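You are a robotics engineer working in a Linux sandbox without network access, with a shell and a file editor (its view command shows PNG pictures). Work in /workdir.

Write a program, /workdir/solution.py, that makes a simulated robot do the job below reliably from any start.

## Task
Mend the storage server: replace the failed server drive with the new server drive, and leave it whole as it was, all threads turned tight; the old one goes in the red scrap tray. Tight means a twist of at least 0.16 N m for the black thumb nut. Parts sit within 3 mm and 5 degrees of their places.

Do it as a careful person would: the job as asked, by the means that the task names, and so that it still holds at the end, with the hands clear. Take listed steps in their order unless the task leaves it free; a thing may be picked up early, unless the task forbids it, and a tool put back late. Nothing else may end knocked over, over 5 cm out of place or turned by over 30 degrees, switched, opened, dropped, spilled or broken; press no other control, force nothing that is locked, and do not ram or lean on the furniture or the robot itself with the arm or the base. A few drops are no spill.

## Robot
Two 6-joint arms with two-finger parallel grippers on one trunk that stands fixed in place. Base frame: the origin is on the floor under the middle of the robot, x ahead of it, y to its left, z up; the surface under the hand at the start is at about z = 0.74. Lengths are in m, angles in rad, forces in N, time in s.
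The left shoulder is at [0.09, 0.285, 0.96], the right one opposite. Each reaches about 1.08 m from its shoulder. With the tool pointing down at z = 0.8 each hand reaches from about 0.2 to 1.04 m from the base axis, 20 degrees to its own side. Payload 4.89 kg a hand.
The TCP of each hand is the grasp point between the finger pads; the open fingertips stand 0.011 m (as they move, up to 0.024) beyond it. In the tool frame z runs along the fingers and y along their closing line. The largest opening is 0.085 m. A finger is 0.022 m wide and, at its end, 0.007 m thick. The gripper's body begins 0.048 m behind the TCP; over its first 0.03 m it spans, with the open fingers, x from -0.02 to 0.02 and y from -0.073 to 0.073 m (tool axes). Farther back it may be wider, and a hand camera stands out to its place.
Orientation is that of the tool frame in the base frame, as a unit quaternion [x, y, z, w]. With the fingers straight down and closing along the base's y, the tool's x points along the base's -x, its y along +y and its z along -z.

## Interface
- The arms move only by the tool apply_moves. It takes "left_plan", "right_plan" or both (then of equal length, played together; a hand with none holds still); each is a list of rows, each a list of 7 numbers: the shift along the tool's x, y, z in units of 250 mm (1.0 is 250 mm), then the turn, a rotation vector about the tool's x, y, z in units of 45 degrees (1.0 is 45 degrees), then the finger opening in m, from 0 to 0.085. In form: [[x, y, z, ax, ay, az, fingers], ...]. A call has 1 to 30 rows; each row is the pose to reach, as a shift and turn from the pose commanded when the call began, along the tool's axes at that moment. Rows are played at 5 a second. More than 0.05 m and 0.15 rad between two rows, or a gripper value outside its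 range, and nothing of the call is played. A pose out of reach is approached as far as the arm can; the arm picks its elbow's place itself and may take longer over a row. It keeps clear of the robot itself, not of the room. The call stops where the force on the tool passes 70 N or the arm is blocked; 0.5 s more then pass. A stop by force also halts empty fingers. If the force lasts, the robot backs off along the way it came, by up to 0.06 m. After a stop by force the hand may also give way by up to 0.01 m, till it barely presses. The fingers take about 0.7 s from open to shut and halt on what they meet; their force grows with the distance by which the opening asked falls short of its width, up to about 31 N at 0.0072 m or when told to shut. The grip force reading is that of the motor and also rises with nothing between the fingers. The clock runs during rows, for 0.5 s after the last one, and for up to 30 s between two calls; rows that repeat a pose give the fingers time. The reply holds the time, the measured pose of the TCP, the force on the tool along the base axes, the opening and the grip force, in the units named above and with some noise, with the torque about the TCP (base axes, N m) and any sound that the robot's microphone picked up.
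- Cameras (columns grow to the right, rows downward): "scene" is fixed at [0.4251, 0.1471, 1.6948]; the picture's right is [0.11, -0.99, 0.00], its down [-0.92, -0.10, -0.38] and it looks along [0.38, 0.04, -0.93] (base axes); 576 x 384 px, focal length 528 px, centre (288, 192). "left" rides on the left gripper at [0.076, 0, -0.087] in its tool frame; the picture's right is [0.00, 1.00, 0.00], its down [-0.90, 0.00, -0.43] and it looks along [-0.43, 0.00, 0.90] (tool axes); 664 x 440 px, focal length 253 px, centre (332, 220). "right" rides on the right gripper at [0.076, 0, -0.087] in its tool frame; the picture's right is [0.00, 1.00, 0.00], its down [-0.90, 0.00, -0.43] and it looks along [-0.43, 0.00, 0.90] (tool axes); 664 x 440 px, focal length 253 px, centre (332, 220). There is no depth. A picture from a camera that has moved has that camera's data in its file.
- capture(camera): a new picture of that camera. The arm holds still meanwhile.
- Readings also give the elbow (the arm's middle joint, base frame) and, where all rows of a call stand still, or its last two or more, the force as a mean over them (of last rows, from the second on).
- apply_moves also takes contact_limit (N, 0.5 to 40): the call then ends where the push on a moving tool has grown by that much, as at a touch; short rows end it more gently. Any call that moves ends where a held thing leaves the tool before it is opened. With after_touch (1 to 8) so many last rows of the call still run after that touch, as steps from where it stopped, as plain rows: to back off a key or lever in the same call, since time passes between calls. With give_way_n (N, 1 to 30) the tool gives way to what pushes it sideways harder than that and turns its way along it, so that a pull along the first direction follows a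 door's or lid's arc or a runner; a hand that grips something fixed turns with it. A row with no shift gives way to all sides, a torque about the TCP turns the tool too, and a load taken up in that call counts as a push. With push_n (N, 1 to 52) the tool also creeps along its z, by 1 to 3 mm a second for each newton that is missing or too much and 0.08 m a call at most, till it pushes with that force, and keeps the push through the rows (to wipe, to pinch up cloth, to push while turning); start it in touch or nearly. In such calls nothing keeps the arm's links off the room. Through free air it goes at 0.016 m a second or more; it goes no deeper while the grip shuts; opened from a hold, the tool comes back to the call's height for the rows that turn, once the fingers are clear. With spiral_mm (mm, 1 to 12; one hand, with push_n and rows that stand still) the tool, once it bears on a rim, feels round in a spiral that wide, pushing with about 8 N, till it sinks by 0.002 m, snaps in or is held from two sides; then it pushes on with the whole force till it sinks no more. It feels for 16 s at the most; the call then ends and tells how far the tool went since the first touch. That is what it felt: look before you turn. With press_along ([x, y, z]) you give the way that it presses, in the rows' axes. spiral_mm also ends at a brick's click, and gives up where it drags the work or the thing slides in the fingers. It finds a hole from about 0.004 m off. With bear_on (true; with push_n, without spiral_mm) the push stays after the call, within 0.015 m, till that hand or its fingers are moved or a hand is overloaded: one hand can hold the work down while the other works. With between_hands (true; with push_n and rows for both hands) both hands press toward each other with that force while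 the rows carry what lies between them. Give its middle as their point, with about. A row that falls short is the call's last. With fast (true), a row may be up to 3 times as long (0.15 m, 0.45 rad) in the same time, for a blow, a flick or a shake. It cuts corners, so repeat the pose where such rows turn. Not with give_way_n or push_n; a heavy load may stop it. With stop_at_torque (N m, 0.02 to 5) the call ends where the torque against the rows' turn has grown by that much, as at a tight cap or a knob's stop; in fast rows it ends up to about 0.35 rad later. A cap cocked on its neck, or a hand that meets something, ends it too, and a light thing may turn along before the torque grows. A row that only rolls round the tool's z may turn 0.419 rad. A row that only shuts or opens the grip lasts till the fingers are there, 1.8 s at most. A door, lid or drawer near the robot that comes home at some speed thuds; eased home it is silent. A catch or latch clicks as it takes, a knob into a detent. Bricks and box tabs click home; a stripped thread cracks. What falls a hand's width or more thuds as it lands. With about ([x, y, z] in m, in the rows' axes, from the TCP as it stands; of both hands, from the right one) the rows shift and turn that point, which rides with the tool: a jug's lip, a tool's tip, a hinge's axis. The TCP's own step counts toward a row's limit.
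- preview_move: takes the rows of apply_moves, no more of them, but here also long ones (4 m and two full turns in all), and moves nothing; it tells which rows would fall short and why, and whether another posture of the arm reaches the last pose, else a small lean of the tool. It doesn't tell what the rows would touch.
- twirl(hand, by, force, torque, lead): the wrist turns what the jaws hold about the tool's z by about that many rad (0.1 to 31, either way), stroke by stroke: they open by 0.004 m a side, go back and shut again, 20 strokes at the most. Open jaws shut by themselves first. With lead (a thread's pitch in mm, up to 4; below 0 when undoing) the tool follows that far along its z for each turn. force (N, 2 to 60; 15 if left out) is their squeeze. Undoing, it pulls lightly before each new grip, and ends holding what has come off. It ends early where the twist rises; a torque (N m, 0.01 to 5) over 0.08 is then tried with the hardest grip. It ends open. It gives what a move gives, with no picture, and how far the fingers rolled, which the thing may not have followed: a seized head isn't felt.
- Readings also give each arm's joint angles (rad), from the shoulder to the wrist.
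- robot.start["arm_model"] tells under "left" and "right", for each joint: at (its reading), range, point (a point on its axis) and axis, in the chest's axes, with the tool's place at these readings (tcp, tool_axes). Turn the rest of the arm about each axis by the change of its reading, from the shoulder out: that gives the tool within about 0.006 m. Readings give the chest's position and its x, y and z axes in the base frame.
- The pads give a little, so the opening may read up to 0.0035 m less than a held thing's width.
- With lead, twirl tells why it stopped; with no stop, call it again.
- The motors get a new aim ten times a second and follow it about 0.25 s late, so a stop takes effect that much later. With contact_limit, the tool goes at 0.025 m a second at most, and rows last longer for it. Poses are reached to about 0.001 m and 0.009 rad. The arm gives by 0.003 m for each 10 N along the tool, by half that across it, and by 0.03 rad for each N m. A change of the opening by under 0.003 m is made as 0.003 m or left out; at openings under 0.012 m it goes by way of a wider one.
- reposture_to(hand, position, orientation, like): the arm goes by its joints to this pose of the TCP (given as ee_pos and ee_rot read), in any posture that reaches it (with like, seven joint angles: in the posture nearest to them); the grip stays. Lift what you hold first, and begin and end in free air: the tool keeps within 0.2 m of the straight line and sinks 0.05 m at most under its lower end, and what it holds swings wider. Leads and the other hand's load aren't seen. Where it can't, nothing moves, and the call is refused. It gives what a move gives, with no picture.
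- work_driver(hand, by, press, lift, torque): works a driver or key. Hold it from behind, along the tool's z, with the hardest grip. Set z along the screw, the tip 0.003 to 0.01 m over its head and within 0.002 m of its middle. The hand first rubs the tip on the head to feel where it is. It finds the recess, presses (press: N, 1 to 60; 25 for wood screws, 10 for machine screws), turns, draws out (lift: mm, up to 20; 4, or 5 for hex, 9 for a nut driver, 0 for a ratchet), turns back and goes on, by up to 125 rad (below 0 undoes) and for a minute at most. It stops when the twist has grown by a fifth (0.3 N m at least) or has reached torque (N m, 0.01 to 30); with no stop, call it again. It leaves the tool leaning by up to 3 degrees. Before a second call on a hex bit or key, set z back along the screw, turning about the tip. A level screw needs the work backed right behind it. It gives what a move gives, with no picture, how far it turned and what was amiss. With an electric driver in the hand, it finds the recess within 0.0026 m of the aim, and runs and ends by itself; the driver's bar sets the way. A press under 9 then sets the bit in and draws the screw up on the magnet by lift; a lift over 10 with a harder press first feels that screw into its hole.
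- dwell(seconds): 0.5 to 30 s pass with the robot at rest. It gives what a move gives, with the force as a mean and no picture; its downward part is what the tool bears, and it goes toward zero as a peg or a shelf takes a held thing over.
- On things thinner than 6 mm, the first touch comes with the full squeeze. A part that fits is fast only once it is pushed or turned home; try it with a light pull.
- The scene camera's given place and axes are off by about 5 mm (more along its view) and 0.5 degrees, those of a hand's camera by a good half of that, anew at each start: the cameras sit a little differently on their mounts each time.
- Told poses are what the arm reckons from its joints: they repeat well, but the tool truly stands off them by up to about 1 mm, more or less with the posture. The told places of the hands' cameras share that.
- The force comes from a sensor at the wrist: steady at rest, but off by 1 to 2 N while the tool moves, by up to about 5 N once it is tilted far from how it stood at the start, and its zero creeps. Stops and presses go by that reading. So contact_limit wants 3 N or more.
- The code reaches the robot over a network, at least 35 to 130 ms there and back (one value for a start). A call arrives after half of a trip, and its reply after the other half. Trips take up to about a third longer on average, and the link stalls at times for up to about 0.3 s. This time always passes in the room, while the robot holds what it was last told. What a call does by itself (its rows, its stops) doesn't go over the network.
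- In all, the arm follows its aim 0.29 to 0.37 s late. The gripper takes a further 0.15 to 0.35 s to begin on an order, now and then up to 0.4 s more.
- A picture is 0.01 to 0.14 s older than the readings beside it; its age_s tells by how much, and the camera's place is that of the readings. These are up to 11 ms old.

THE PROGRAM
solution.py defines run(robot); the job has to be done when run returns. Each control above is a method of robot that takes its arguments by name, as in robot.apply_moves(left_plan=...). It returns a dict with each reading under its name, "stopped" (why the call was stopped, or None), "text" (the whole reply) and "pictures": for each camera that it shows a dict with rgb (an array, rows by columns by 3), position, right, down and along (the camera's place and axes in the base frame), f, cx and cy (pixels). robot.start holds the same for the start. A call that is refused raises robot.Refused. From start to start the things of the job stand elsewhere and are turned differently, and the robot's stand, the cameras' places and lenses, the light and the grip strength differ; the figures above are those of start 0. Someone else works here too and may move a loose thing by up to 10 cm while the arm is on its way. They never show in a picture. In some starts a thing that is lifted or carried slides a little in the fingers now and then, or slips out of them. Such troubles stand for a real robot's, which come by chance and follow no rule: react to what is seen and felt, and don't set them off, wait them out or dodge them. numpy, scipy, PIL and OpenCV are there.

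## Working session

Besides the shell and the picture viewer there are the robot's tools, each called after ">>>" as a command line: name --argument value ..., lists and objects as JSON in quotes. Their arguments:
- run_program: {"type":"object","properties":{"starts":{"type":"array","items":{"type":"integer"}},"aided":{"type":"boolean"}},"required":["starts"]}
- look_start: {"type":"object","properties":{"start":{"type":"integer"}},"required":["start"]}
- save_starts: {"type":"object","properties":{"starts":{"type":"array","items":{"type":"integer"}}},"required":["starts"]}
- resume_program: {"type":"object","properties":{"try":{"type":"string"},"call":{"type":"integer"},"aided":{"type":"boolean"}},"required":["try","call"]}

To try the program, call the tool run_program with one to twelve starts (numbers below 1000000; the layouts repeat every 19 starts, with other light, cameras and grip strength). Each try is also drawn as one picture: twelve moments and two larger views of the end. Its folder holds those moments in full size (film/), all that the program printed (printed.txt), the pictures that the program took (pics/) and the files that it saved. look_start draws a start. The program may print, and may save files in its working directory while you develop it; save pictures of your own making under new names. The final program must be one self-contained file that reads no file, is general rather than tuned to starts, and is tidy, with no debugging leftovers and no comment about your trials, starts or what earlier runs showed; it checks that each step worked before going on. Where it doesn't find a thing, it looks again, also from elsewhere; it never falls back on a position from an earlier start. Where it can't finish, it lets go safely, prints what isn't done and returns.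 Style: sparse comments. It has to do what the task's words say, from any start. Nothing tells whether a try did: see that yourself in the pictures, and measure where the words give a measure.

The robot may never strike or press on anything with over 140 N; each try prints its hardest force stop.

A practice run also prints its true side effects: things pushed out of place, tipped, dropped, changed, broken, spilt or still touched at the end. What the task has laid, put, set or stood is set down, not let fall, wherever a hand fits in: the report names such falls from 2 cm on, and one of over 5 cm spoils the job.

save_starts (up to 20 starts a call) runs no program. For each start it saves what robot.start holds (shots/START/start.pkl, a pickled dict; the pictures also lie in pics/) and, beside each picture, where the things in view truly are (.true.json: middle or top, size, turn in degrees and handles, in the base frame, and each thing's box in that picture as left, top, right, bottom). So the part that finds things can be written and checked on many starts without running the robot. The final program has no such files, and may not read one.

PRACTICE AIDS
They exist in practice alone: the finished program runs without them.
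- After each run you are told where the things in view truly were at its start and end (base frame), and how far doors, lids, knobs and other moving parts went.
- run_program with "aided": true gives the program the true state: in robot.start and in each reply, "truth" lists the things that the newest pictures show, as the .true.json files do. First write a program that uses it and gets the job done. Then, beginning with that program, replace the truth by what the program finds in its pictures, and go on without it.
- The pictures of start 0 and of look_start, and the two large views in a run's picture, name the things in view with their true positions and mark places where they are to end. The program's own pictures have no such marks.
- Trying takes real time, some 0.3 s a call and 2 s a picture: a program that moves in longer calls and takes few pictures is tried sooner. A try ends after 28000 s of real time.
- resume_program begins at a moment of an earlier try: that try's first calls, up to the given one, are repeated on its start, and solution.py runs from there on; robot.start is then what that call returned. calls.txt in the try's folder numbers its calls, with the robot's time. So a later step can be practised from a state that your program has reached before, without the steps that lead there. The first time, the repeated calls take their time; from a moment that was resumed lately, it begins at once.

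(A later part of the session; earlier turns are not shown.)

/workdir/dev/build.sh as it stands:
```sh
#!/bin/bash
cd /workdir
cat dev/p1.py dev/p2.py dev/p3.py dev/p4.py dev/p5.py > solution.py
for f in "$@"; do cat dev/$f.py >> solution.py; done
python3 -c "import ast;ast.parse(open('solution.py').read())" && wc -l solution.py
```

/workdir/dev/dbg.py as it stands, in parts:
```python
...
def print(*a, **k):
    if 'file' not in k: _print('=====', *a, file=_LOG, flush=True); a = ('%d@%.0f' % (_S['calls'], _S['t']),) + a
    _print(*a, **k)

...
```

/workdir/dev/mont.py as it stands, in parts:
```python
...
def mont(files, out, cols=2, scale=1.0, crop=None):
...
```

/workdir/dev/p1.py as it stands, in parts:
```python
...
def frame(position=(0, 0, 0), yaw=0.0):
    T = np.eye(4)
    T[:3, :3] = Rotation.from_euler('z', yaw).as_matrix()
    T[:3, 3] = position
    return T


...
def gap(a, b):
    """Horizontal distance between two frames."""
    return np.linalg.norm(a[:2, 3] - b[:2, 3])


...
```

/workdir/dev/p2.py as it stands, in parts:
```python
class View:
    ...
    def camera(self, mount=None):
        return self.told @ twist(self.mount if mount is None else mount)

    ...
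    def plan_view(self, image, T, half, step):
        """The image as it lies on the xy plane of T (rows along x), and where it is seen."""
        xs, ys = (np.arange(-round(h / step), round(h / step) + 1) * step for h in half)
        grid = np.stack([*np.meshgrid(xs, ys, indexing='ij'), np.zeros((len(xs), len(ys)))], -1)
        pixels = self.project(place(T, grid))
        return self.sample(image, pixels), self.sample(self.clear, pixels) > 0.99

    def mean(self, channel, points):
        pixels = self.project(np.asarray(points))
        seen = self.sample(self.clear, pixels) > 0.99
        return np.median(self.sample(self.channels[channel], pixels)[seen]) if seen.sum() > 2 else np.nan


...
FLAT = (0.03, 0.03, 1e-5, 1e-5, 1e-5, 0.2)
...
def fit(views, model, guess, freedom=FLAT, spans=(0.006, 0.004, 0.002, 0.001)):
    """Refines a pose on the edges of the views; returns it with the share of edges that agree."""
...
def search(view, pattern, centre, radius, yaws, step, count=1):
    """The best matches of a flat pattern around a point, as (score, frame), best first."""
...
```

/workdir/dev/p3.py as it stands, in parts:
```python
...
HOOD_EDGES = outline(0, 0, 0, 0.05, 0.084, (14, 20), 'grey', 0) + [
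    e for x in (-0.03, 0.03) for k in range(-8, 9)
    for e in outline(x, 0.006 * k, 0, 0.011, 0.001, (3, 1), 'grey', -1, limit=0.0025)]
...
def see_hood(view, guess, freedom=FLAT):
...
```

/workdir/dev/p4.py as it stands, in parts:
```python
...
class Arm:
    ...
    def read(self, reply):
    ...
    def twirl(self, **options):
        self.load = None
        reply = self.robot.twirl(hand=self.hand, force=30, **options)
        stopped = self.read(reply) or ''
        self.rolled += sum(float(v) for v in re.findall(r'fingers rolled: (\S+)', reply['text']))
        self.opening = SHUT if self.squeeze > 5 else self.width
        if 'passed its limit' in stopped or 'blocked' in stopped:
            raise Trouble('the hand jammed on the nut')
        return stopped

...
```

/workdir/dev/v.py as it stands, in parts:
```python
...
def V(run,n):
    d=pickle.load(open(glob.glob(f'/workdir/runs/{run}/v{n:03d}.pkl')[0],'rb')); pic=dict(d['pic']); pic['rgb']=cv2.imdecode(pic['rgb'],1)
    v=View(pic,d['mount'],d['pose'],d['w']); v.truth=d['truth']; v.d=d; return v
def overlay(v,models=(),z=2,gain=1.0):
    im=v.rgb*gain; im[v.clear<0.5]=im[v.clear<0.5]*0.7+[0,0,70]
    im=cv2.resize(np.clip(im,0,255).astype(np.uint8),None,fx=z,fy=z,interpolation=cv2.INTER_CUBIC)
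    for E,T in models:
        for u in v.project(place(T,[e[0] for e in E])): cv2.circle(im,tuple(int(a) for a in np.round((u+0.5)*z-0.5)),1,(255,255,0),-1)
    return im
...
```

View /workdir/runs/017_start2/film.png

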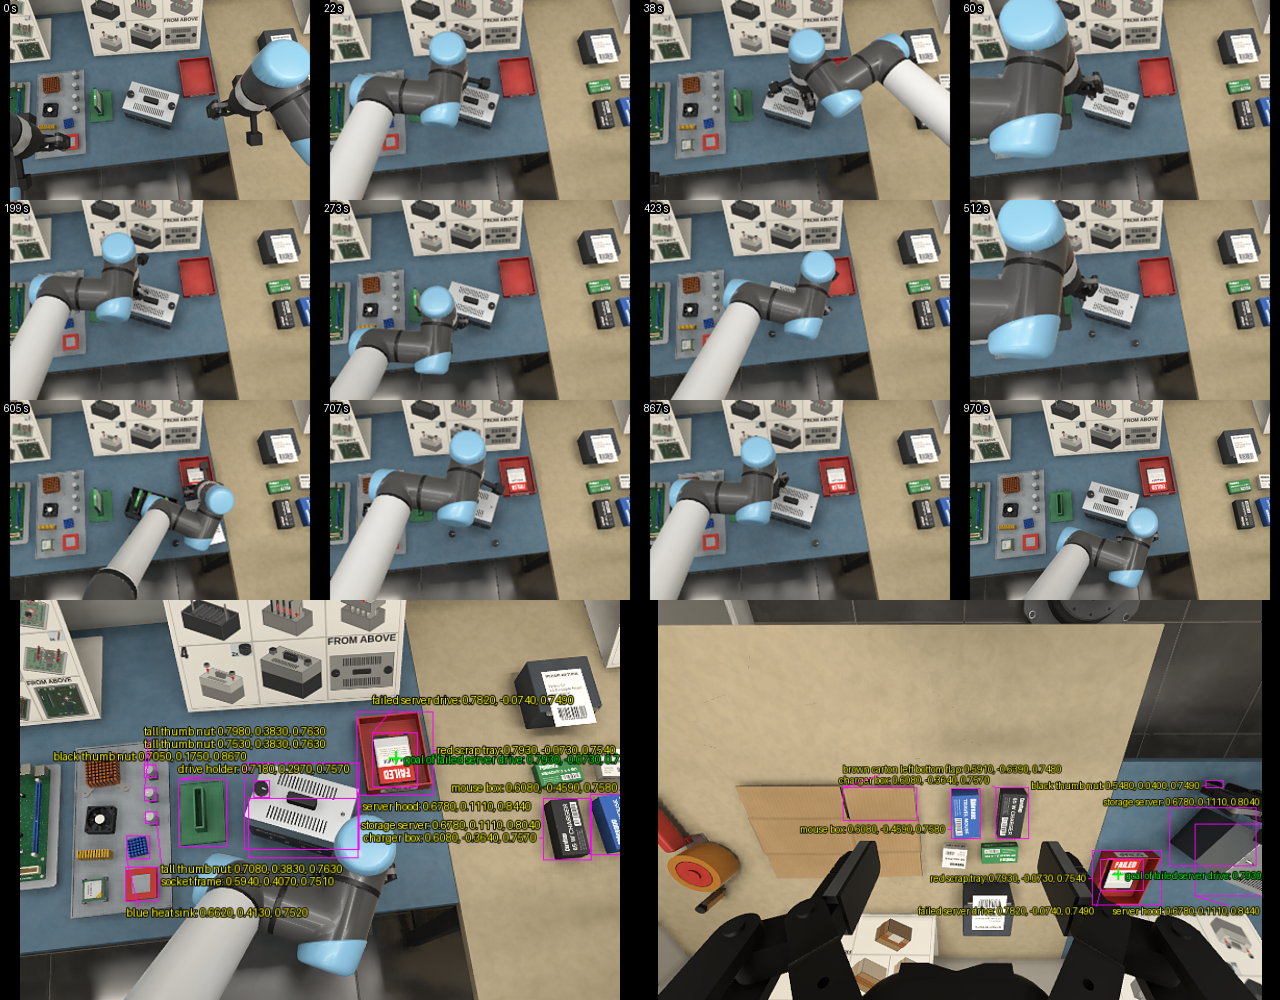

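```bash
cd /workdir && dev/L 017_start2 58 62 170; dev/L 017_start2 194 213 120 | grep -v "LOOK\|see_"; grep -h "touch<set_down" runs/017_start*/log.txt | cut -c1-140
```

```text
 58 502 l move<lower<set_down (547.1 40.0 781.3 | -0.0) F [-0.2 -0.2 0.8] w 23.2 g 43 HELD b nut [-1. 0. 16.] tilt 0
 59 504 l move<touch<set_down (547.4 39.8 774.6 | -0.2) F [-0.4 0.2 1.8] w 23.2 g 44 HELD b nut [-1. 0. 17.] tilt 0 touch
 60 506 l jaws<set_down<nut_off (547.5 39.7 774.6 | -0.2) F [-0.4 0.1 1.3] w 39.9 g 0
 61 509 l move<rise<back_off (546.8 40.0 929.5 | -0.2) F [-0.2 0.4 0.4] w 39.9 g 0
 62 512 l move<travel<survey (598.5 201.3 1149.8 | 0.3) F [-0.3 0.6 0.6] w 39.9 g 0
 194 938 l move<lower<approach (547.1 39.6 800.9 | -0.0) F [0.1 0.1 1.4] w 40.3 g 0
 195 940 l move<approach<pick_nut (547.2 39.6 801.0 | -0.0) F [0.1 0.2 1.2] w 40.3 g 0
 197 941 l move<approach<pick_nut (547.2 39.6 801.0 | -0.0) F [0.1 0.1 1.2] w 40.3 g 0
 198 944 l move<lower<approach (547.0 39.4 774.3 | -0.0) F [ 0. -0.2 0.5] w 40.3 g 0 touch
 199 945 l move<lower<approach (546.8 39.7 778.5 | -0.0) F [-0.1 -0. 0.3] w 40.3 g 0
 200 946 l move<lower<approach (547.3 39.0 774.6 | -0.0) F [-0.3 0. 0.1] w 40.3 g 0 touch
 201 948 l move<lower<approach (547.3 39.2 778.7 | -0.0) F [-0.2 0.2 0.2] w 40.3 g 0
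 202 950 l move<rise<back_off (547.6 39.8 930.1 | -0.0) F [-0.1 0.3 0.3] w 40.3 g 0
 203 952 l move<travel<sight (547.6 39.8 930.0 | -0.0) F [0.2 0.2 0.1] w 40.3 g 0
 205 957 l move<lower<approach (547.5 39.7 844.4 | -0.0) F [-0.4 0.3 1.5] w 40.3 g 0
 206 960 l move<lower<approach (547.3 39.9 801.1 | -0.0) F [-0.4 0. 0.4] w 40.3 g 0
 207 961 l move<approach<pick_nut (547.3 39.9 801.3 | -0.0) F [-0.3 0.1 0.5] w 40.3 g 0
 209 963 l move<approach<pick_nut (547.3 39.9 801.2 | -0.0) F [-0.2 0.1 0.5] w 40.3 g 0
 210 965 l move<lower<approach (547.0 39.4 774.4 | -0.0) F [-0.3 -0.3 1.3] w 40.3 g 0 touch
 211 967 l move<lower<approach (547.0 39.6 778.6 | -0.0) F [-0.5 0.1 0.7] w 40.3 g 0
 212 968 l move<lower<approach (547.6 39.5 774.2 | -0.0) F [-1. 0.3 2.7] w 40.3 g 0 touch
 213 970 l move<lower<approach (547.5 39.4 778.1 | -0.0) F [-0.1 0.6 0.4] w 40.3 g 0
  46  299 l move<touch<set_down (724.4 182.2 765.7 | -28.4) ln -0 F [0.9 0.5 1.6] w 23.1 g 42 HELD b nut [-1.  0. 17.] tilt 1 touch
  64  550 r move<touch<set_down (714.5 -98.4 769.2 | -0.2) ln 0 F [ 0.1 -0.5  1.5] w 23.1 g 42 HELD b nut [ 1. -1. 20.] tilt 0 touch
  82  593 l move<touch<set_down (685.0 43.1 815.8 | -69.9) ln -0 F [ 0.2 -0.4 -1.4] w 16.0 g 42 HELD  hood [-0. -0. 42.] tilt 0 touch
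  45  278 l move<touch<set_down (713.7 202.4 765.9 | -28.6) ln 0 F [-0.9 -0.2  0.6] w 24.1 g 33 HELD b nut [-0. -0. 17.] tilt 1 touch
  62  507 r move<touch<set_down (693.8 -67.3 765.8 | 0.1) ln 0 F [0.5 0.1 0.8] w 23.4 g 33 HELD b nut [-0.  0. 17.] tilt 1 touch
  80  549 l move<touch<set_down (644.3 61.9 817.8 | -88.5) ln 0 F [-0.6  0.  -1.4] w 16.1 g 33 HELD  hood [ 0. -0. 44.] tilt 0 touch
  45  298 l move<touch<set_down (618.3 229.3 768.6 | 0.1) ln 0 F [ 0.9 -0.1  1. ] w 23.0 g 44 HELD b nut [ 0.  1. 20.] tilt 0 touch
  61  541 l move<touch<set_down (607.8 -40.5 766.8 | 28.7) ln 0 F [0.1 0.2 0.9] w 23.0 g 43 HELD b nut [-0.  0. 18.] tilt 1 touch
  79  584 l move<touch<set_down (560.6 99.2 818.5 | 80.0) ln -0 F [-0.2  0.3 -1.6] w 16.0 g 43 HELD  hood [ 0. -1. 44.] tilt 0 touch
  44  278 l move<touch<set_down (633.7 196.0 768.8 | 0.1) ln 0 F [-0.1 -0.1  0.4] w 24.1 g 31 HELD b nut [-0.  0. 20.] tilt 1 touch
  61  509 r move<touch<set_down (613.4 -64.3 766.5 | 0.1) ln -0 F [ 0.1 -0.4  0.7] w 24.1 g 31 HELD b nut [ 0.  0. 18.] tilt 1 touch
  79  551 l move<touch<set_down (595.5 63.3 815.5 | -89.4) ln 0 F [-0.7  0.  -1.5] w 16.1 g 32 HELD  hood [ 1.  0. 42.] tilt 0 touch
  46  301 r move<touch<set_down (500.3 24.5 767.9 | -0.3) ln 0 F [0.  0.8 1.5] w 23.6 g 43 HELD b nut [-1. -0. 19.] tilt 1 touch
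  62  545 r move<touch<set_down (561.0 -245.9 767.3 | 0.1) ln 0 F [0.7 1.3 1.3] w 23.6 g 42 HELD b nut [ 0. -0. 18.] tilt 0 touch
  80  588 r move<touch<set_down (511.1 -114.9 814.8 | -63.3) ln 0 F [ 0.2  1.  -1. ] w 16.0 g 43 HELD  hood [ 0. -0. 41.] tilt 0 touch
  44  281 l move<touch<set_down (593.1 39.1 766.4 | -0.0) ln -0 F [-0.6  0.   1.1] w 23.0 g 40 HELD b nut [ 0. -0. 17.] tilt 1 touch
  61  514 r move<touch<set_down (593.0 99.6 766.1 | 0.0) ln 0 F [0.  0.2 1.7] w 23.0 g 40 HELD b nut [ 0.  0. 17.] tilt 1 touch
  79  559 r move<touch<set_down (653.2 -190.3 814.2 | 175.3) ln 0 F [ 0.   0.5 -1.3] w 16.0 g 40 HELD  hood [-0. -0. 40.] tilt 0 touch
  44  282 l move<touch<set_down (689.6 93.1 766.2 | -28.7) ln -0 F [0.4 0.5 0.4] w 23.5 g 36 HELD b nut [ 1.  0. 17.] tilt 1 touch
  60  513 r move<touch<set_down (499.1 -26.8 764.8 | -0.2) ln 0 F [-0.1 -0.8  0.4] w 23.2 g 37 HELD b nut [-1.  1. 16.] tilt 1 touch
  78  556 r move<touch<set_down (589.3 -125.5 814.5 | 86.2) ln 0 F [ 0.3 -0.1 -1.2] w 15.9 g 37 HELD  hood [ 0. -1. 41.] tilt 0 touch
  44  277 l move<touch<set_down (702.7 158.5 767.8 | 57.1) ln -0 F [-0.3  0.3  1.5] w 23.2 g 37 HELD b nut [-1.  0. 19.] tilt 1 touch
  61  506 r move<touch<set_down (573.0 -151.2 768.5 | 0.2) ln 0 F [ 0.4 -0.3  0.7] w 23.2 g 37 HELD b nut [ 0. -1. 20.] tilt 0 touch
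  79  549 l move<touch<set_down (595.7 -19.4 817.0 | 75.2) ln -0 F [-0.3  0.1 -0.7] w 15.9 g 37 HELD  hood [-1. -0. 43.] tilt 0 touch
  44  280 l move<touch<set_down (596.6 189.8 769.2 | 0.2) ln 0 F [0.  0.1 1.6] w 23.2 g 44 HELD b nut [-0.  0. 20.] tilt 1 touch
  59  504 l move<touch<set_down (547.4 39.8 774.6 | -0.2) ln 0 F [-0.4  0.2  1.8] w 23.2 g 44 HELD b nut [-1.  0. 17.] tilt 0 touch
  77  548 l move<touch<set_down (607.1 -69.7 815.3 | 6.7) ln -0 F [ 0.1  0.  -0.8] w 16.0 g 44 HELD  hood [-1.  1. 41.] tilt 0 touch
  49  302 l move<touch<set_down (707.6 124.8 766.0 | -29.0) ln 0 F [-0.7 -0.1  1.4] w 23.2 g 34 HELD b nut [-0.  0. 17.] tilt 1 touch
  67  550 r move<touch<set_down (707.7 -134.5 768.1 | -0.3) ln -0 F [ 0.8 -0.6  0.6] w 23.2 g 34 HELD b nut [-0. -1. 19.] tilt 1 touch
  85  593 l move<touch<set_down (658.9 -16.0 814.3 | -72.8) ln -0 F [-0.6 -0.4 -0.5] w 15.9 g 33 HELD  hood [-0.  0. 40.] tilt 0 touch
```

```bash
cd /workdir && grep -h "touch<set_down" runs/015_start*/log.txt | cut -c1-110; grep LOOK runs/015_start18/log.txt | sed -n '15,18p' | cut -c1-220; for s in 2 11 13 17; do grep -h "HELD b nut" runs/017_start$s/log.txt | head -6 | awk '{printf "%s ", $4; for(i=1;i<=NF;i++) if($i=="nut"){printf "%s%s%s%s | ", $(i+1),$(i+2),$(i+3),$(i+4)}}'; echo; done
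```

```text
  44  284 l move<touch<set_down (737.7 236.4 767.1 | -0.2) ln 0 F [-0.5 -0.1  0.8] w 23.0 g 30 touch
  59  505 l move<touch<set_down (548.4 96.3 767.2 | 0.1) ln -0 F [-0.2  0.1  1.4] w 23.0 g 31 touch
  77  547 l move<touch<set_down (637.0 14.5 818.4 | 85.5) ln -0 F [-0.1  0.  -1. ] w 15.8 g 31 touch
  44  276 l move<touch<set_down (560.4 102.8 774.5 | 0.2) ln 0 F [-0.2 -1.5  1.4] w 23.7 g 44 touch
  59  499 l move<touch<set_down (500.8 72.8 765.0 | -0.2) ln -0 F [ 0.3 -1.6  0.5] w 23.2 g 43 touch
  77  539 l move<touch<set_down (540.2 -55.9 815.1 | -77.1) ln 0 F [ 0.  -0.9 -1.8] w 16.1 g 43 touch
  44  279 l move<touch<set_down (541.2 147.1 767.0 | -0.1) ln -0 F [0.5 0.  0.7] w 23.1 g 36 touch
  61  513 r move<touch<set_down (560.8 -122.7 765.5 | 0.1) ln -0 F [-0.2 -0.1  1.8] w 23.1 g 36 touch
  79  554 l move<touch<set_down (530.5 6.2 814.9 | -81.8) ln -0 F [ 0.6 -0.2 -1.6] w 16.1 g 36 touch
  44  276 l move<touch<set_down (488.4 132.2 765.3 | 0.1) ln 0 F [0.3 0.  1. ] w 23.3 g 40 touch
  59  498 l move<touch<set_down (448.8 -28.2 766.1 | -0.1) ln -0 F [0.1 0.  1.1] w 23.3 g 39 touch
  77  538 l move<touch<set_down (728.9 62.4 814.7 | 87.4) ln -0 F [ 0.1 -0.3 -1.1] w 16.1 g 40 touch
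  45  278 l move<touch<set_down (775.0 248.7 767.3 | -29.0) ln -0 F [-0.1  0.1  0.8] w 23.9 g 33 touch
  60  505 l move<touch<set_down (735.1 48.0 765.2 | 0.1) ln -0 F [-0.8 -0.2  1.1] w 23.9 g 33 touch
  78  546 l move<touch<set_down (642.2 15.9 815.0 | 89.2) ln 0 F [-0.5 -0.4 -1.6] w 16.0 g 34 touch
  48  284 l move<touch<set_down (746.2 99.3 765.5 | -0.2) ln -0 F [0.9 0.3 1.3] w 23.6 g 38 touch
  64  515 r move<touch<set_down (756.5 -170.6 768.9 | 28.8) ln 0 F [-0.5 -0.4  0.6] w 23.6 g 38 touch
  82  558 r move<touch<set_down (697.2 -40.8 814.8 | -85.4) ln 0 F [-1.1 -0.5 -2.1] w 15.9 g 38 touch
  33   60    LOOK v015 storage_server(690 53 804|58) hood(690 53 844|58) drive(613 225 794|-2) nut(631 90 867|58) nut(749 16 867|58) leaflet(980 45 873|-1)
  48  282    LOOK v016 storage_server(690 53 804|58) hood(690 53 844|58) drive(613 225 794|-2) nut(568 101 751|60 tilt 42) nut(749 16 867|58) leaflet(980 45 873|-1)
  64  508    LOOK v017 storage_server(690 53 804|58) hood(690 53 844|58) drive(613 225 794|-2) nut(568 101 751|60 tilt 42) nut(500 73 749|46)
  65  508    LOOK v018 storage_server(690 53 804|58) hood(690 53 844|58) drive(613 225 794|-2) nut(568 101 751|60 tilt 42) nut(500 73 749|46)
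twirl<unscrew<nut_off [-0.-1.20.]tilt | move<unscrew<nut_off [-0.-1.19.]tilt | move<rise<travel [-0.-1.20.]tilt | move<travel<set_down [-0.0.20.]tilt | move<lower<set_down [-1.0.20.]tilt | move<lower<set_down [-0.1.20.]tilt | 
twirl<unscrew<nut_off [0.-1.19.] | move<unscrew<nut_off [1.-1.20.] | move<rise<travel [-0.-0.19.]tilt | move<travel<set_down [0.0.19.] | move<lower<set_down [0.1.20.] | move<lower<set_down [0.1.19.] | 
twirl<unscrew<nut_off [-0.0.20.]tilt | move<unscrew<nut_off [0.0.20.] | move<rise<travel [0.0.20.] | move<travel<set_down [-0.-0.20.]tilt | move<lower<set_down [-1.-0.19.]tilt | move<lower<set_down [-1.-0.20.]tilt | 
twirl<unscrew<nut_off [-0.-0.19.]tilt | move<unscrew<nut_off [-0.0.19.]tilt | move<rise<travel [0.-0.19.] | move<travel<set_down [-1.0.19.]tilt | move<lower<set_down [-1.0.18.]tilt | move<lower<set_down [-1.-0.18.]tilt | 
```

```bash
cd /workdir && cat dev/v.py; cat dev/resume.py; python3 - <<'E'
import re,glob
for f in sorted(glob.glob('runs/017_start*/log.txt')):
    prev=None; out=[]
    for l in open(f):
        m=re.search(r'HELD (.{5}) \[\s*(\S+)\s+(\S+)\s+(\S+?)\s*\] tilt (\S+)',l)
        if not m:
            if 'LOOK' not in l and ' g ' in l: prev=None
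            continue
        v=[float(m.group(k)) for k in (2,3,4)]
        if prev and prev[0]==m.group(1) and max(abs(a-b) for a,b in zip(v,prev[1]))>=2 and 'twirl' not in l:
            out.append('%s %s %s %s->%s t%s'%(l.split()[0],l.split()[3][:22],m.group(1),prev[1],v,m.group(5)))
        prev=(m.group(1),v)
    print(f[5:17]); print('\n'.join('   '+o.replace('.0','') for o in out))
E
```

```text
import pickle,sys,time,glob
exec(''.join(open(f'/workdir/dev/p{i}.py').read() for i in (1,2,3,4,5)))
sys.path.insert(0,'/workdir/dev'); from mont import mont
np.set_printoptions(precision=2,suppress=True,linewidth=170)
def V(run,n):
    d=pickle.load(open(glob.glob(f'/workdir/runs/{run}/v{n:03d}.pkl')[0],'rb')); pic=dict(d['pic']); pic['rgb']=cv2.imdecode(pic['rgb'],1)
    v=View(pic,d['mount'],d['pose'],d['w']); v.truth=d['truth']; v.d=d; return v
def overlay(v,models=(),z=2,gain=1.0):
    im=v.rgb*gain; im[v.clear<0.5]=im[v.clear<0.5]*0.7+[0,0,70]
    im=cv2.resize(np.clip(im,0,255).astype(np.uint8),None,fx=z,fy=z,interpolation=cv2.INTER_CUBIC)
    for E,T in models:
        for u in v.project(place(T,[e[0] for e in E])): cv2.circle(im,tuple(int(a) for a in np.round((u+0.5)*z-0.5)),1,(255,255,0),-1)
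    return im
def f(T): return None if T is None else '(%.1f %.1f %.1f | %.1f)' % (*(T[:3, 3] * 1000), np.degrees(yaw_of(T)))
if __name__=='__main__' and len(sys.argv)>2:
    ims=[]
    for a in sys.argv[3:]:
        run,ns=a.split(':')
        ims+=[V(run,int(n)).rgb.astype(np.uint8) for n in ns.split(',')]
    mont(ims,'/workdir/tmp/a.png',int(sys.argv[1]),float(sys.argv[2]))
import sys,pickle,zlib,base64,subprocess
run,step=sys.argv[1],int(sys.argv[2])
calls,st=pickle.load(open(f'/workdir/runs/{run}/state{step}.pkl','rb'))
open('/workdir/dev/state.py','w').write("\n_S.update({'from': %d, 'calls': %d, 'state': %r})\n"%(step,calls-2,base64.b64encode(zlib.compress(pickle.dumps(st)))))
subprocess.run(['/workdir/dev/build.sh','dbg','state']+sys.argv[3:]); print('call',calls)
017_start1/l
   44 move<lower<set_down b nut [-0, 0, 20]->[-1, -0, 17] t1
   60 move<travel<set_down b nut [0, 1, 20]->[-0, -1, 20] t0
   96 move<pull_drive<drive_ drive [1, 0, 47]->[1, -0, 54] t0
   98 move<rise<travel drive [1, 0, 54]->[1, 0, 56] t0
   99 move<travel<sight drive [1, 0, 56]->[3, 0, 57] t3
   105 drive_out<attempt<run drive [3, -0, 56]->[-33, 1, 37] t84
   194 move<travel<sight b nut [-0, -0, 17]->[0, -1, 19] t0
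017_start10/
   76 move<rise<travel  hood [-0, 1, 41]->[-0, 1, 44] t0
   103 drive_out<attempt<run drive [-0, 0, 46]->[-28, 0, 31] t83
017_start11/
   75 move<rise<travel  hood [-0, -1, 41]->[-0, -1, 44] t0
   102 drive_out<attempt<run drive [-1, 1, 47]->[-27, 1, 31] t82
   117 move<travel<sight drive [10, 1, 51]->[11, 1, 57] t1
017_start13/
   57 move<travel<set_down b nut [-1, 0, 17]->[1, 1, 18] t1
   102 drive_out<attempt<run drive [1, -0, 46]->[-26, 0, 30] t83
   117 move<travel<sight drive [11, -1, 51]->[12, 0, 56] t1
017_start14/
   97 move<travel<sight drive [0, -0, 46]->[3, 0, 51] t4
   103 drive_out<attempt<run drive [4, -1, 51]->[-30, -1, 34] t83
017_start15/
   99 move<travel<drive_out drive [1, 1, 45]->[-3, -0, 55] t22
   101 move<lower<drive_out drive [-3, -1, 55]->[-5, -1, 55] t22
   104 drive_out<attempt<run drive [-5, -1, 55]->[34, -0, 37] t83
017_start16/
   101 drive_out<attempt<run drive [-0, 0, 45]->[27, 0, 30] t82
017_start17/
   103 drive_out<attempt<run drive [0, 0, 47]->[-26, 0, 31] t82
017_start2/l
   96 move<travel<drive_out drive [-0, 1, 47]->[0, -1, 47] t25
   101 drive_out<attempt<run drive [-0, -0, 47]->[27, -1, 32] t82
017_start5/l
   61 move<unscrew<nut_off b nut [-0, -1, 19]->[-1, 1, 19] t2
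   109 drive_out<attempt<run drive [1, -0, 46]->[-26, -0, 30] t83
```

```bash
cd /workdir && for s in 5 10 11 14 15 17; do echo start $s; grep -h "twirl<nut_on" runs/017_start$s/log.txt | sed 's/twirl<nut_on<[a-z<]*//; s/  */ /g; s/stopped: the twist at the wrist rose to the torque asked for/TORQUE/; s/fingers rolled//' | cut -c1-130; grep -h "HELD b nut" runs/017_start$s/log.txt | grep "touch<seat" | cut -c1-70; done; grep -h "LOOK" runs/017_start10/log.txt | tail -6 | cut -c1-150
```

```text
start 5
 181 847 l (767.8 70.9 884.8 | -169.7) ln -1 F [ 0.4 -0.6 0.4] w 35.2 g 0 : 18.675
 182 911 l (767.9 71.0 884.0 | -169.1) ln 0 F [ 0.1 -0.7 0.6] w 35.2 g 0 : 15.708
 183 946 l (767.5 71.6 883.3 | -13.1) ln 0 F [-0.5 -0.7 0.1] w 35.2 g 0 : 3.508 TORQUE
 203 1049 r (809.9 -63.0 886.7 | -129.6) ln -0 F [ 1.2 -1. 0.5] w 35.2 g 0 : 17.977
 204 1112 r (809.6 -62.6 884.9 | -139.1) ln -1 F [ 0.9 -1.3 -0. ] w 35.2 g 0 : 15.882
 205 1148 r (810.1 -62.4 884.0 | 45.8) ln 1 F [ 0.9 -1.3 0.2] w 35.2 g 0 : 3.944 TORQUE
 180  780 l move<touch<seat_nut (768.8 71.0 888.0 | -0.1) ln -0 F [-0.
 202  983 r move<touch<seat_nut (809.6 -62.9 888.5 | -0.1) ln 0 F [ 0.
start 10
 183 798 l (771.9 132.1 885.9 | -161.0) ln -1 F [-0.4 0.7 0.4] w 35.3 g 0 : 18.5
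 184 860 l (771.4 132.1 884.0 | -161.2) ln -1 F [-0.8 -0.2 -0.1] w 35.3 g 0 : 15.708
 185 895 l (771.3 132.3 882.9 | -12.7) ln 1 F [-0.8 0.7 -0. ] w 35.3 g 0 : 3.543 TORQUE
 205 997 r (777.2 -7.3 886.0 | -130.5) ln 0 F [ 0.2 0.1 -0.2] w 35.3 g 0 : 17.977
 206 1060 r (777.0 -7.6 883.5 | -130.6) ln -0 F [-0.1 -0.4 0. ] w 35.3 g 0 : 15.708
 207 1095 r (776.9 -7.6 883.4 | 44.3) ln 0 F [-0. 0.1 -0.4] w 35.3 g 0 : 3.997 TORQUE
 175  726 l move<touch<seat_nut (771.6 132.5 891.9 | -0.1) ln 0 F [-0.
 182  734 l move<touch<seat_nut (771.3 132.0 888.3 | -0.1) ln -0 F [-0
 204  931 r move<touch<seat_nut (777.8 -7.5 888.6 | 0.1) ln 0 F [ 0.6 
start 11
 186 859 l (700.3 167.8 885.1 | -159.3) ln 1 F [ 0.3 0.3 -0.2] w 35.2 g 0 : 18.5
 187 925 l (700.7 167.4 884.2 | -159.1) ln 1 F [0.3 0.3 0.3] w 35.2 g 0 : 15.708
 188 961 l (701.0 167.8 883.4 | -11.1) ln -1 F [0.2 0.3 0.3] w 35.2 g 0 : 3.473 TORQUE
 209 1063 l (676.5 29.8 887.0 | -169.7) ln -1 F [0.2 0. 0.4] w 35.2 g 0 : 18.675
 210 1129 l (675.8 29.9 883.9 | -169.4) ln -1 F [ 0.1 -0.1 0.7] w 35.2 g 0 : 15.708
 211 1164 l (676.0 29.8 883.6 | -11.9) ln 1 F [0.2 0.1 0.7] w 35.2 g 0 : 3.473 TORQUE
 185  792 l move<touch<seat_nut (700.7 167.8 888.8 | 0.3) ln -0 F [0.3
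 208  996 l move<touch<seat_nut (675.9 29.6 888.7 | 0.3) ln -0 F [0.6 
start 14
 173 831 r (619.3 -22.5 886.0 | -130.1) ln 0 F [0.4 1.3 0.5] w 35.2 g 0 : 17.977
 174 898 r (619.2 -22.3 885.0 | -129.8) ln -0 F [0.2 1.2 0.1] w 35.2 g 0 : 15.708
 175 934 r (618.9 -22.6 885.0 | 47.6) ln -0 F [0.3 1.3 0.2] w 35.2 g 0 : 3.927 TORQUE
 194 1033 r (681.9 -147.7 888.0 | -139.8) ln 1 F [0.5 1.4 0.4] w 35.6 g 0 : 18.151
 195 1099 r (682.3 -147.7 886.8 | -139.3) ln 1 F [0.4 1.1 0.7] w 35.2 g 0 : 15.708
 196 1135 r (682.4 -147.4 885.7 | -6.1) ln -2 F [0.4 1.2 0.5] w 35.2 g 0 : 3.491 TORQUE
 172  764 r move<touch<seat_nut (618.7 -22.6 888.1 | 0.2) ln 0 F [0.5 
 193  967 r move<touch<seat_nut (682.1 -147.6 888.8 | -0.0) ln 0 F [0.
start 15
 187 843 l (698.1 40.7 886.2 | -169.6) ln 1 F [-0.3 1.2 0. ] w 35.2 g 0 : 18.675
 188 907 l (697.9 40.5 884.1 | -169.4) ln 1 F [-0.5 1. -0.7] w 35.2 g 0 : 15.708
 189 942 l (697.6 40.6 884.0 | -12.1) ln -1 F [ 0.3 0.7 -0.3] w 35.2 g 0 : 3.159 TORQUE
 210 1048 r (687.0 -99.8 886.0 | -140.0) ln 0 F [ 0.2 0.1 -0. ] w 35.2 g 0 : 18.151
 211 1114 r (687.3 -99.7 884.6 | -130.2) ln 1 F [0.1 0.1 0.1] w 35.2 g 0 : 15.533
 212 1150 r (687.5 -99.5 884.6 | 44.0) ln -1 F [ 0.2 0.1 -0.2] w 35.5 g 0 : 4.119 TORQUE
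 179  768 l move<touch<seat_nut (698.3 39.6 891.9 | 0.1) ln -0 F [-0.7
 186  776 l move<touch<seat_nut (697.9 40.3 888.4 | 0.1) ln -0 F [-0.7
 209  982 r move<touch<seat_nut (687.4 -99.8 887.9 | -0.1) ln 0 F [-0.
start 17
 201 839 l (762.6 79.2 888.0 | -170.5) ln 0 F [0.5 0. 0.8] w 35.2 g 0 : 18.675
 202 902 l (763.1 79.2 886.1 | -171.1) ln 0 F [ 0. -1. 0.3] w 35.2 g 0 : 15.708
 203 936 l (763.0 79.3 885.5 | -14.1) ln 0 F [ 0.5 -0.5 0.6] w 35.6 g 0 : 3.159 TORQUE
 225 1041 r (727.1 -55.1 888.4 | -130.5) ln -0 F [0. 0.1 0. ] w 35.2 g 0 : 17.977
 226 1105 r (727.1 -55.4 886.4 | -130.5) ln 1 F [-0.2 -0.1 -0.3] w 35.2 g 0 : 15.708
 227 1140 r (727.2 -55.3 885.9 | 43.4) ln -0 F [-0.2 -0.1 -0.2] w 35.6 g 0 : 3.997 TORQUE
 200  773 l move<touch<seat_nut (761.7 79.1 889.7 | -0.2) ln -0 F [ 0.
 224  976 r move<touch<seat_nut (727.2 -55.6 890.1 | -0.3) ln -0 F [0.
 178  728    LOOK v040 storage_server(775 62 804|2) hood(775 63 844|2) nut(774 133 913|45) nut(694 -68 749|11) failed_drive(834 -123 749|264 tilt 90) 
 180  730    LOOK v041 storage_server(775 62 804|2) hood(775 63 844|2) nut(774 133 892|45) nut(694 -68 749|11) failed_drive(834 -123 749|264 tilt 90)
 190  906    LOOK v042 storage_server(775 62 804|2) hood(775 63 844|2) nut(772 132 867|32) nut(694 -68 749|11) failed_drive(834 -123 749|264 tilt 90) 
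 194  915    LOOK v043 storage_server(775 62 804|2) hood(775 63 844|2) nut(772 132 867|32) nut(694 -68 749|11) failed_drive(834 -123 749|264 tilt 90) 
 200  926    LOOK v044 storage_server(775 62 804|2) hood(775 63 844|2) nut(772 132 867|32) nut(776 -7 913|-17 tilt 1) failed_drive(834 -123 749|264 ti
 202  927    LOOK v045 storage_server(775 62 804|2) hood(775 63 844|2) nut(772 132 867|32) nut(777 -7 892|-17 tilt 1) failed_drive(834 -123 749|264 ti
```

```bash
cd /workdir && cat dev/x.py; cat runs/016_*/printed.txt | cut -c1-160 | head -70
```

```text
def run(robot):
    a = Arm(robot, 'left'); a.opening = 0.04
    def nut():
        r = robot.capture(camera='left')
        return [t['yaw'] for t in r['truth'] if 'black' in t['name'] and t['centre'][1] > 0.15]
    def probe(tag, deg, n):
        out = []
        for k in range(n):
            rows = [[0, 0, 0, 0, 0, deg / 45 * t, 0.0] for t in (0.5, 1, 1, 1, 1)]
            r = robot.apply_moves(left_plan=rows); a.read(r)
            out.append('%.0f:%.2f%s' % (np.degrees(yaw_of(a.pose)), r['left_wrist_torque'][2], 'CRACK' if 'heard' in r['text'] else ''))
        _print(tag, *out, nut())
    a.move(tool((0.8343, 0.186, 0.884), 0.5), 0.002)
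    a.jaws(0.0); _print(nut())
    probe('undo', -2, 12)
    a.jaws(0.04); a.twirl(by=-2, lead=-0.8); _print(nut())
    for k in range(2):
        r = robot.twirl(hand='left', by=31, force=30, lead=0.8, torque=0.24); a.read(r); _print(r['text'].split('chest axes')[1][50:], nut(), r['stopped'], [k for k in r if 'left' not in k and 'right' not in k])
    a.opening = 0.04; a.move(tool(a.pose[:3, 3], 1.5)); a.jaws(0.0)
    probe('tighten', 2, 10)
    probe('tighten', 6, 22)
[-95.0]
undo 30:-0.07 32:-0.04 34:-0.04 36:0.00 38:0.00 40:-0.03 42:-0.01 44:0.00 46:-0.02 48:0.02 50:0.04 52:0.00 [-73.0]
[42.0]
0]]
fingers rolled: 2.496
strokes: 3
stopped: the twist at the wrist rose to the torque asked for [-101.0] the twist at the wrist rose to the torque asked for ['stopped', 'text', 'time', 'chest pos
0]]
fingers rolled: 0.0
strokes: 2
stopped: the twist at the wrist rose to the torque asked for [-105.0] the twist at the wrist rose to the torque asked for ['stopped', 'text', 'time', 'chest pos
tighten 84:0.18 82:0.23 80:0.24 79:0.19 76:0.18 74:0.18 72:0.15 70:0.18 68:0.17 66:0.16 [-116.0]
tighten 60:0.07 54:0.02 48:0.16 42:0.19 36:0.13 30:0.18 24:0.08 18:0.04 12:0.12 6:0.21 -0:0.10 -6:0.08 -12:0.08 -18:0.15 -24:0.18 -30:0.18 -36:0.12 -42:0.10 -48
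```

```bash
cd /workdir
cat > dev/t8.py <<'E'
exec(open('/workdir/dev/v.py').read().split("if __name__")[0])
import os
from multiprocessing import Pool
def cases():
    for d in sorted(glob.glob('/workdir/runs/01[57]_start*')):
        L=open(d+'/log.txt').read().split('\n')
        for i,l in enumerate(L):
            if 'LOOK' in l and any('see_hood' in m for m in L[i+1:i+3]) and not any('calibrate' in m for m in L[i-1:i]):
                yield os.path.basename(d), int(l.split('LOOK v')[1][:3])
def one(c):
    v=V(*c); h=[t for t in v.truth if t['name']=='server hood']
    if not h or not v.mount.any(): return None
    h=h[0]; T=frame(np.array(h['centre'])+(0,0,0.014),np.radians(h['yaw']+90))
    if abs(T[2,3]-.858)>.002 and abs(T[2,3]-.788)>.002: return None
    if 0.02<v.d['w']<0.027 and 'mask_nut' in globals(): mask_nut(v)
    rng=np.random.default_rng(c[1]); out=[]
    for r in (0.001,0.005,0.06):
        a=rng.uniform(0,7); g=T@frame((r*np.cos(a),r*np.sin(a),0),rng.normal()*r*3)
        F=see_hood(v,g); out.append(np.nan if F is None else gap(F,T)*1000)
    return c,out
if __name__=='__main__':
    t=time.time(); R=[r for r in Pool(2).map(one,list(cases())) if r]
    print(len(R),time.time()-t, np.nanmedian([r[1] for r in R],0))
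    for c,o in R:
        if not np.all(np.array(o)<2): print(c,np.round(o,1))
E
python3 dev/t8.py
```

```text
191 31.16063618659973 [0.87 0.85 0.74]
('015_start3', 42) [12.2 12.2 12.2]
('015_start3', 44) [12.   1.2 12. ]
('015_start3', 46) [12.5  1.1 12.5]
('015_start3', 47) [12.3  1.2 12.3]
('015_start3', 49) [12.1  1.2 12.1]
('015_start3', 51) [12.5  1.2 12.5]
('015_start8', 21) [ 1.   1.  41.2]
('015_start8', 40) [ 0.7  0.7 41.4]
('017_start1', 42) [11.6 11.6  nan]
('017_start1', 43) [nan nan nan]
('017_start1', 45) [12. 12. nan]
('017_start1', 46) [nan nan nan]
('017_start1', 48) [12.2 12.2  nan]
('017_start1', 49) [12.3 12.3  nan]
('017_start1', 50) [nan nan nan]
('017_start1', 52) [12.1 12.1  nan]
('017_start1', 53) [nan nan nan]
('017_start1', 55) [12.4 12.4  nan]
('017_start1', 56) [12. 12. nan]
('017_start1', 57) [nan nan nan]
('017_start1', 59) [11.8 11.8  nan]
('017_start1', 60) [nan nan nan]
('017_start1', 62) [12.4 12.4  nan]
('017_start13', 46) [0.8 5.5 5.5]
('017_start16', 38) [13.7 13.7 13.7]
('017_start16', 40) [ nan 13.4  nan]
('017_start16', 42) [13.6  nan  nan]
('017_start16', 44) [13.2  1.3 13.2]
('017_start16', 46) [13.6  1.6  nan]
('017_start16', 48) [13.5  nan  nan]
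('017_start16', 50) [13.4  nan  nan]
('017_start16', 52) [13.4 13.4  nan]
('017_start16', 54) [13.6  nan  nan]
('017_start16', 56) [13.4  nan  nan]
('017_start16', 58) [13.5  1.5  nan]
```

```bash
cd /workdir && cat > dev/t9.py <<'E'
exec(open('/workdir/dev/v.py').read().split("if __name__")[0])
ims=[]
for c in (('017_start1',42),('017_start16',38),('015_start8',21),('017_start1',43)):
    v=V(*c); h=[t for t in v.truth if t['name']=='server hood'][0]; T=frame(np.array(h['centre'])+(0,0,0.014),np.radians(h['yaw']+90))
    T,s=fit([v],HOOD_EDGES,T,FLAT,(0.002,0.001)); print(c,s,[round(fit([v],HOOD_EDGES,T@frame((0,d,0)),FLAT,(0.002,0.001))[1],2) for d in (-.012,-.006,.006,.012)])
    ims.append(overlay(v,[(HOOD_EDGES,T)],2)[200:880,264:1064])
mont(ims,'/workdir/tmp/a.png',2,0.8)
E
python3 dev/t9.py
```

```text
('017_start1', 42) 0.7225433526011561 [np.float64(0.72), np.float64(0.7), np.float64(0.68), np.float64(0.63)]
('017_start16', 38) 0.9477124183006536 [np.float64(0.78), np.float64(0.83), np.float64(0.85), np.float64(0.81)]
('015_start8', 21) 0.9882352941176471 [np.float64(0.86), np.float64(0.88), np.float64(0.85), np.float64(0.8)]
('017_start1', 43) 0.7532467532467533 [np.float64(0.76), np.float64(0.74), np.float64(0.67), np.float64(0.62)]
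```

View /workdir/tmp/a.png

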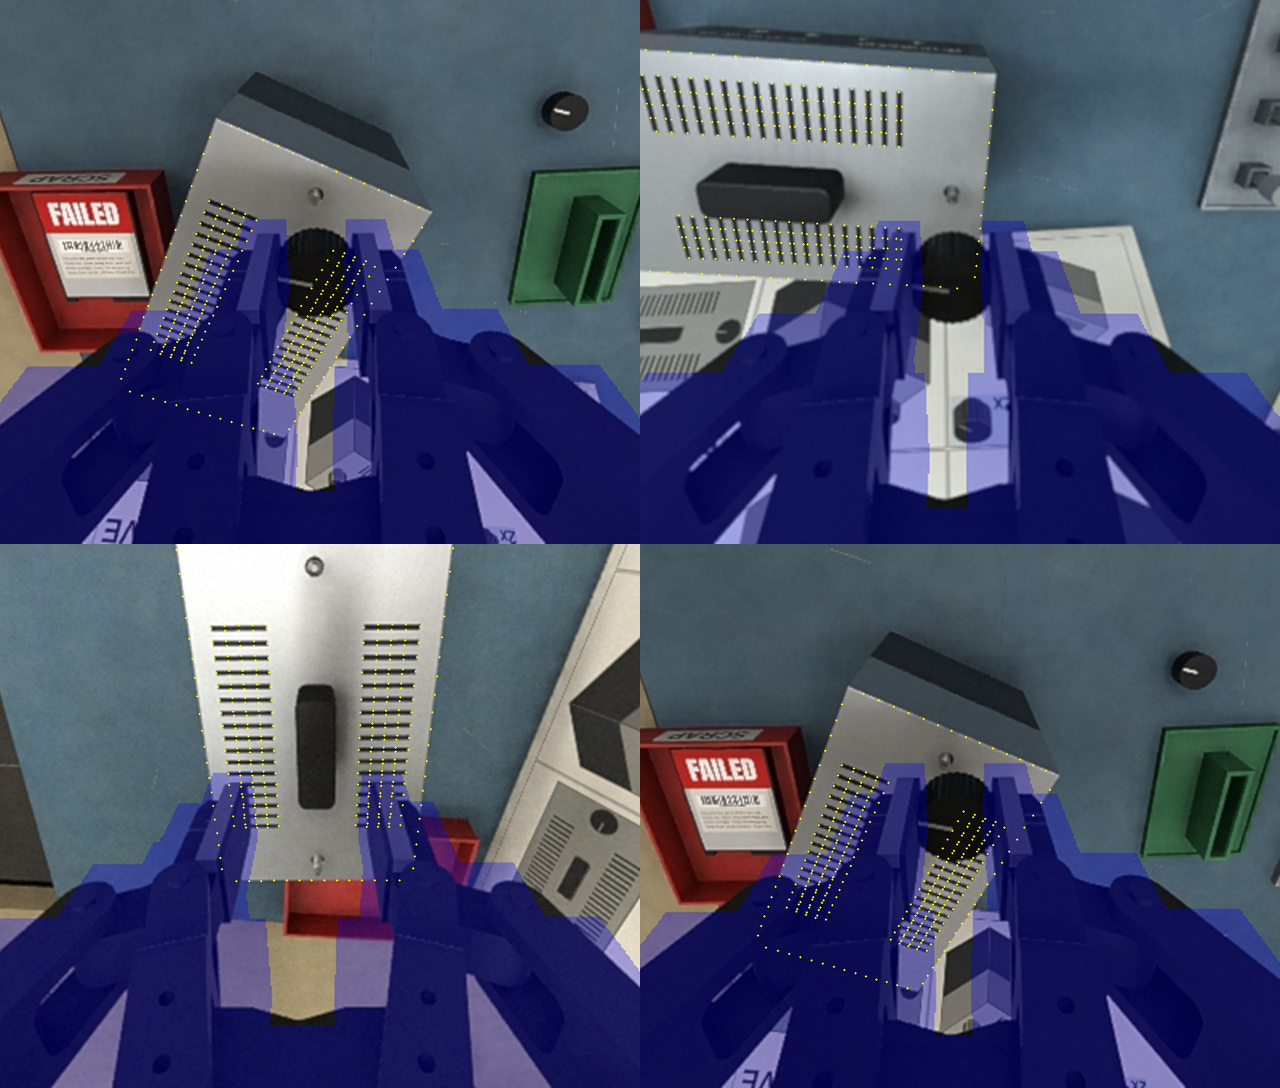

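```bash
cd /workdir && grep -l "left the tool" runs/01[1-7]*/log.txt; grep -h -B4 -A4 "left the tool" runs/015*/log.txt | sed 's/  */ /g' | cut -c1-190; grep -c "snap" runs/01[57]*/log.txt | tr '\n' ' '; grep -h "heard" runs/01[57]*/log.txt | sed 's/.*heard/heard/' | sort | uniq -c; grep -h "heard: snap" runs/017*/log.txt | cut -c1-40 | awk '{print $4}' | sort | uniq -c
```

```text
runs/015_start8/log.txt
 141 685 see_hood (697.2 -40.6 787.6 | 4.5) 
 142 687 r move<approach<hood_on (697.3 -40.3 850.0 | -85.5) ln 0 F [-0.1 0.4 0.1] w 40.0 g 0
 143 689 r move<lower<approach (697.3 -40.2 815.0 | -85.5) ln 0 F [-0.7 0.1 0.7] w 40.0 g 0
 144 691 r jaws<grasp<hood_on (697.2 -40.2 815.1 | -85.5) ln 0 F [-0.7 0.1 0.9] w 15.9 g 38
 145 692 r move<rise<travel (697.9 -40.8 914.1 | -85.5) ln -0 F [-1. -0.1 -0.9] w 0.0 g 29 stopped in row 5 (right hand): the held thing left the tool; the commanded pose is now the measured
===== putting on the hood: it slipped out of the fingers
 146 694 r jaws<back_off<attempt (697.7 -40.6 914.3 | -85.5) ln -0 F [-1. -0.1 -1. ] w 14.9 g 0
 147 696 r move<rise<back_off (697.4 -40.8 929.9 | -85.5) ln -0 F [-0.7 0.5 0. ] w 14.9 g 0
 148 697 r move<travel<sight (697.4 -40.8 929.8 | -85.5) ln -0 F [-0.6 0.4 0. ] w 40.0 g 0
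runs/015_start0/log.txt:0 runs/015_start18/log.txt:0 runs/015_start3/log.txt:1 runs/015_start4/log.txt:1 runs/015_start6/log.txt:0 runs/015_start8/log.txt:1 runs/017_start1/log.txt:1 runs/017_start10/log.txt:1 runs/017_start11/log.txt:2 runs/017_start13/log.txt:2 runs/017_start14/log.txt:1 runs/017_start15/log.txt:1 runs/017_start16/log.txt:1 runs/017_start17/log.txt:1 runs/017_start2/log.txt:1 runs/017_start5/log.txt:1      18 heard: pop
     15 heard: snap
     12 drive_in<attempt<run
```

```bash
cd /workdir && cat > dev/t10.py <<'E'
exec(open('/workdir/dev/v.py').read().split("if __name__")[0])
ims=[]
for s in (1,2,5,10,11,13,14,15,16,17):
    best=None
    for n in range(25,45):
        try: v=V(f'017_start{s}',n)
        except IndexError: continue
        d=[t for t in v.truth if t['name']=='failed server drive' and t.get('tilt',0)>80]
        if not d: continue
        T=frame(np.array(d[0]['centre'])+(0,0,.005),np.radians(d[0]['yaw']))
        im,seen=v.plan_view(v.rgb,T,(.08,.08),.0007)
        q=seen.mean()-np.linalg.norm(v.camera()[:3,3]-T[:3,3])*2
        if best is None or q>best[0]: best=(q,im,n,d[0])
    ims.append(best[1].astype(np.uint8)); 
print(best[3])
mont(ims,'/workdir/tmp/a.png',5,1)
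E
python3 dev/t10.py
```

```text
{'name': 'failed server drive', 'centre': [0.734, -0.175, 0.749], 'size': [0.01, 0.07, 0.1], 'yaw': 8.0, 'tilt': 90, 'foot_top_z': [0.744, 0.753]}
```

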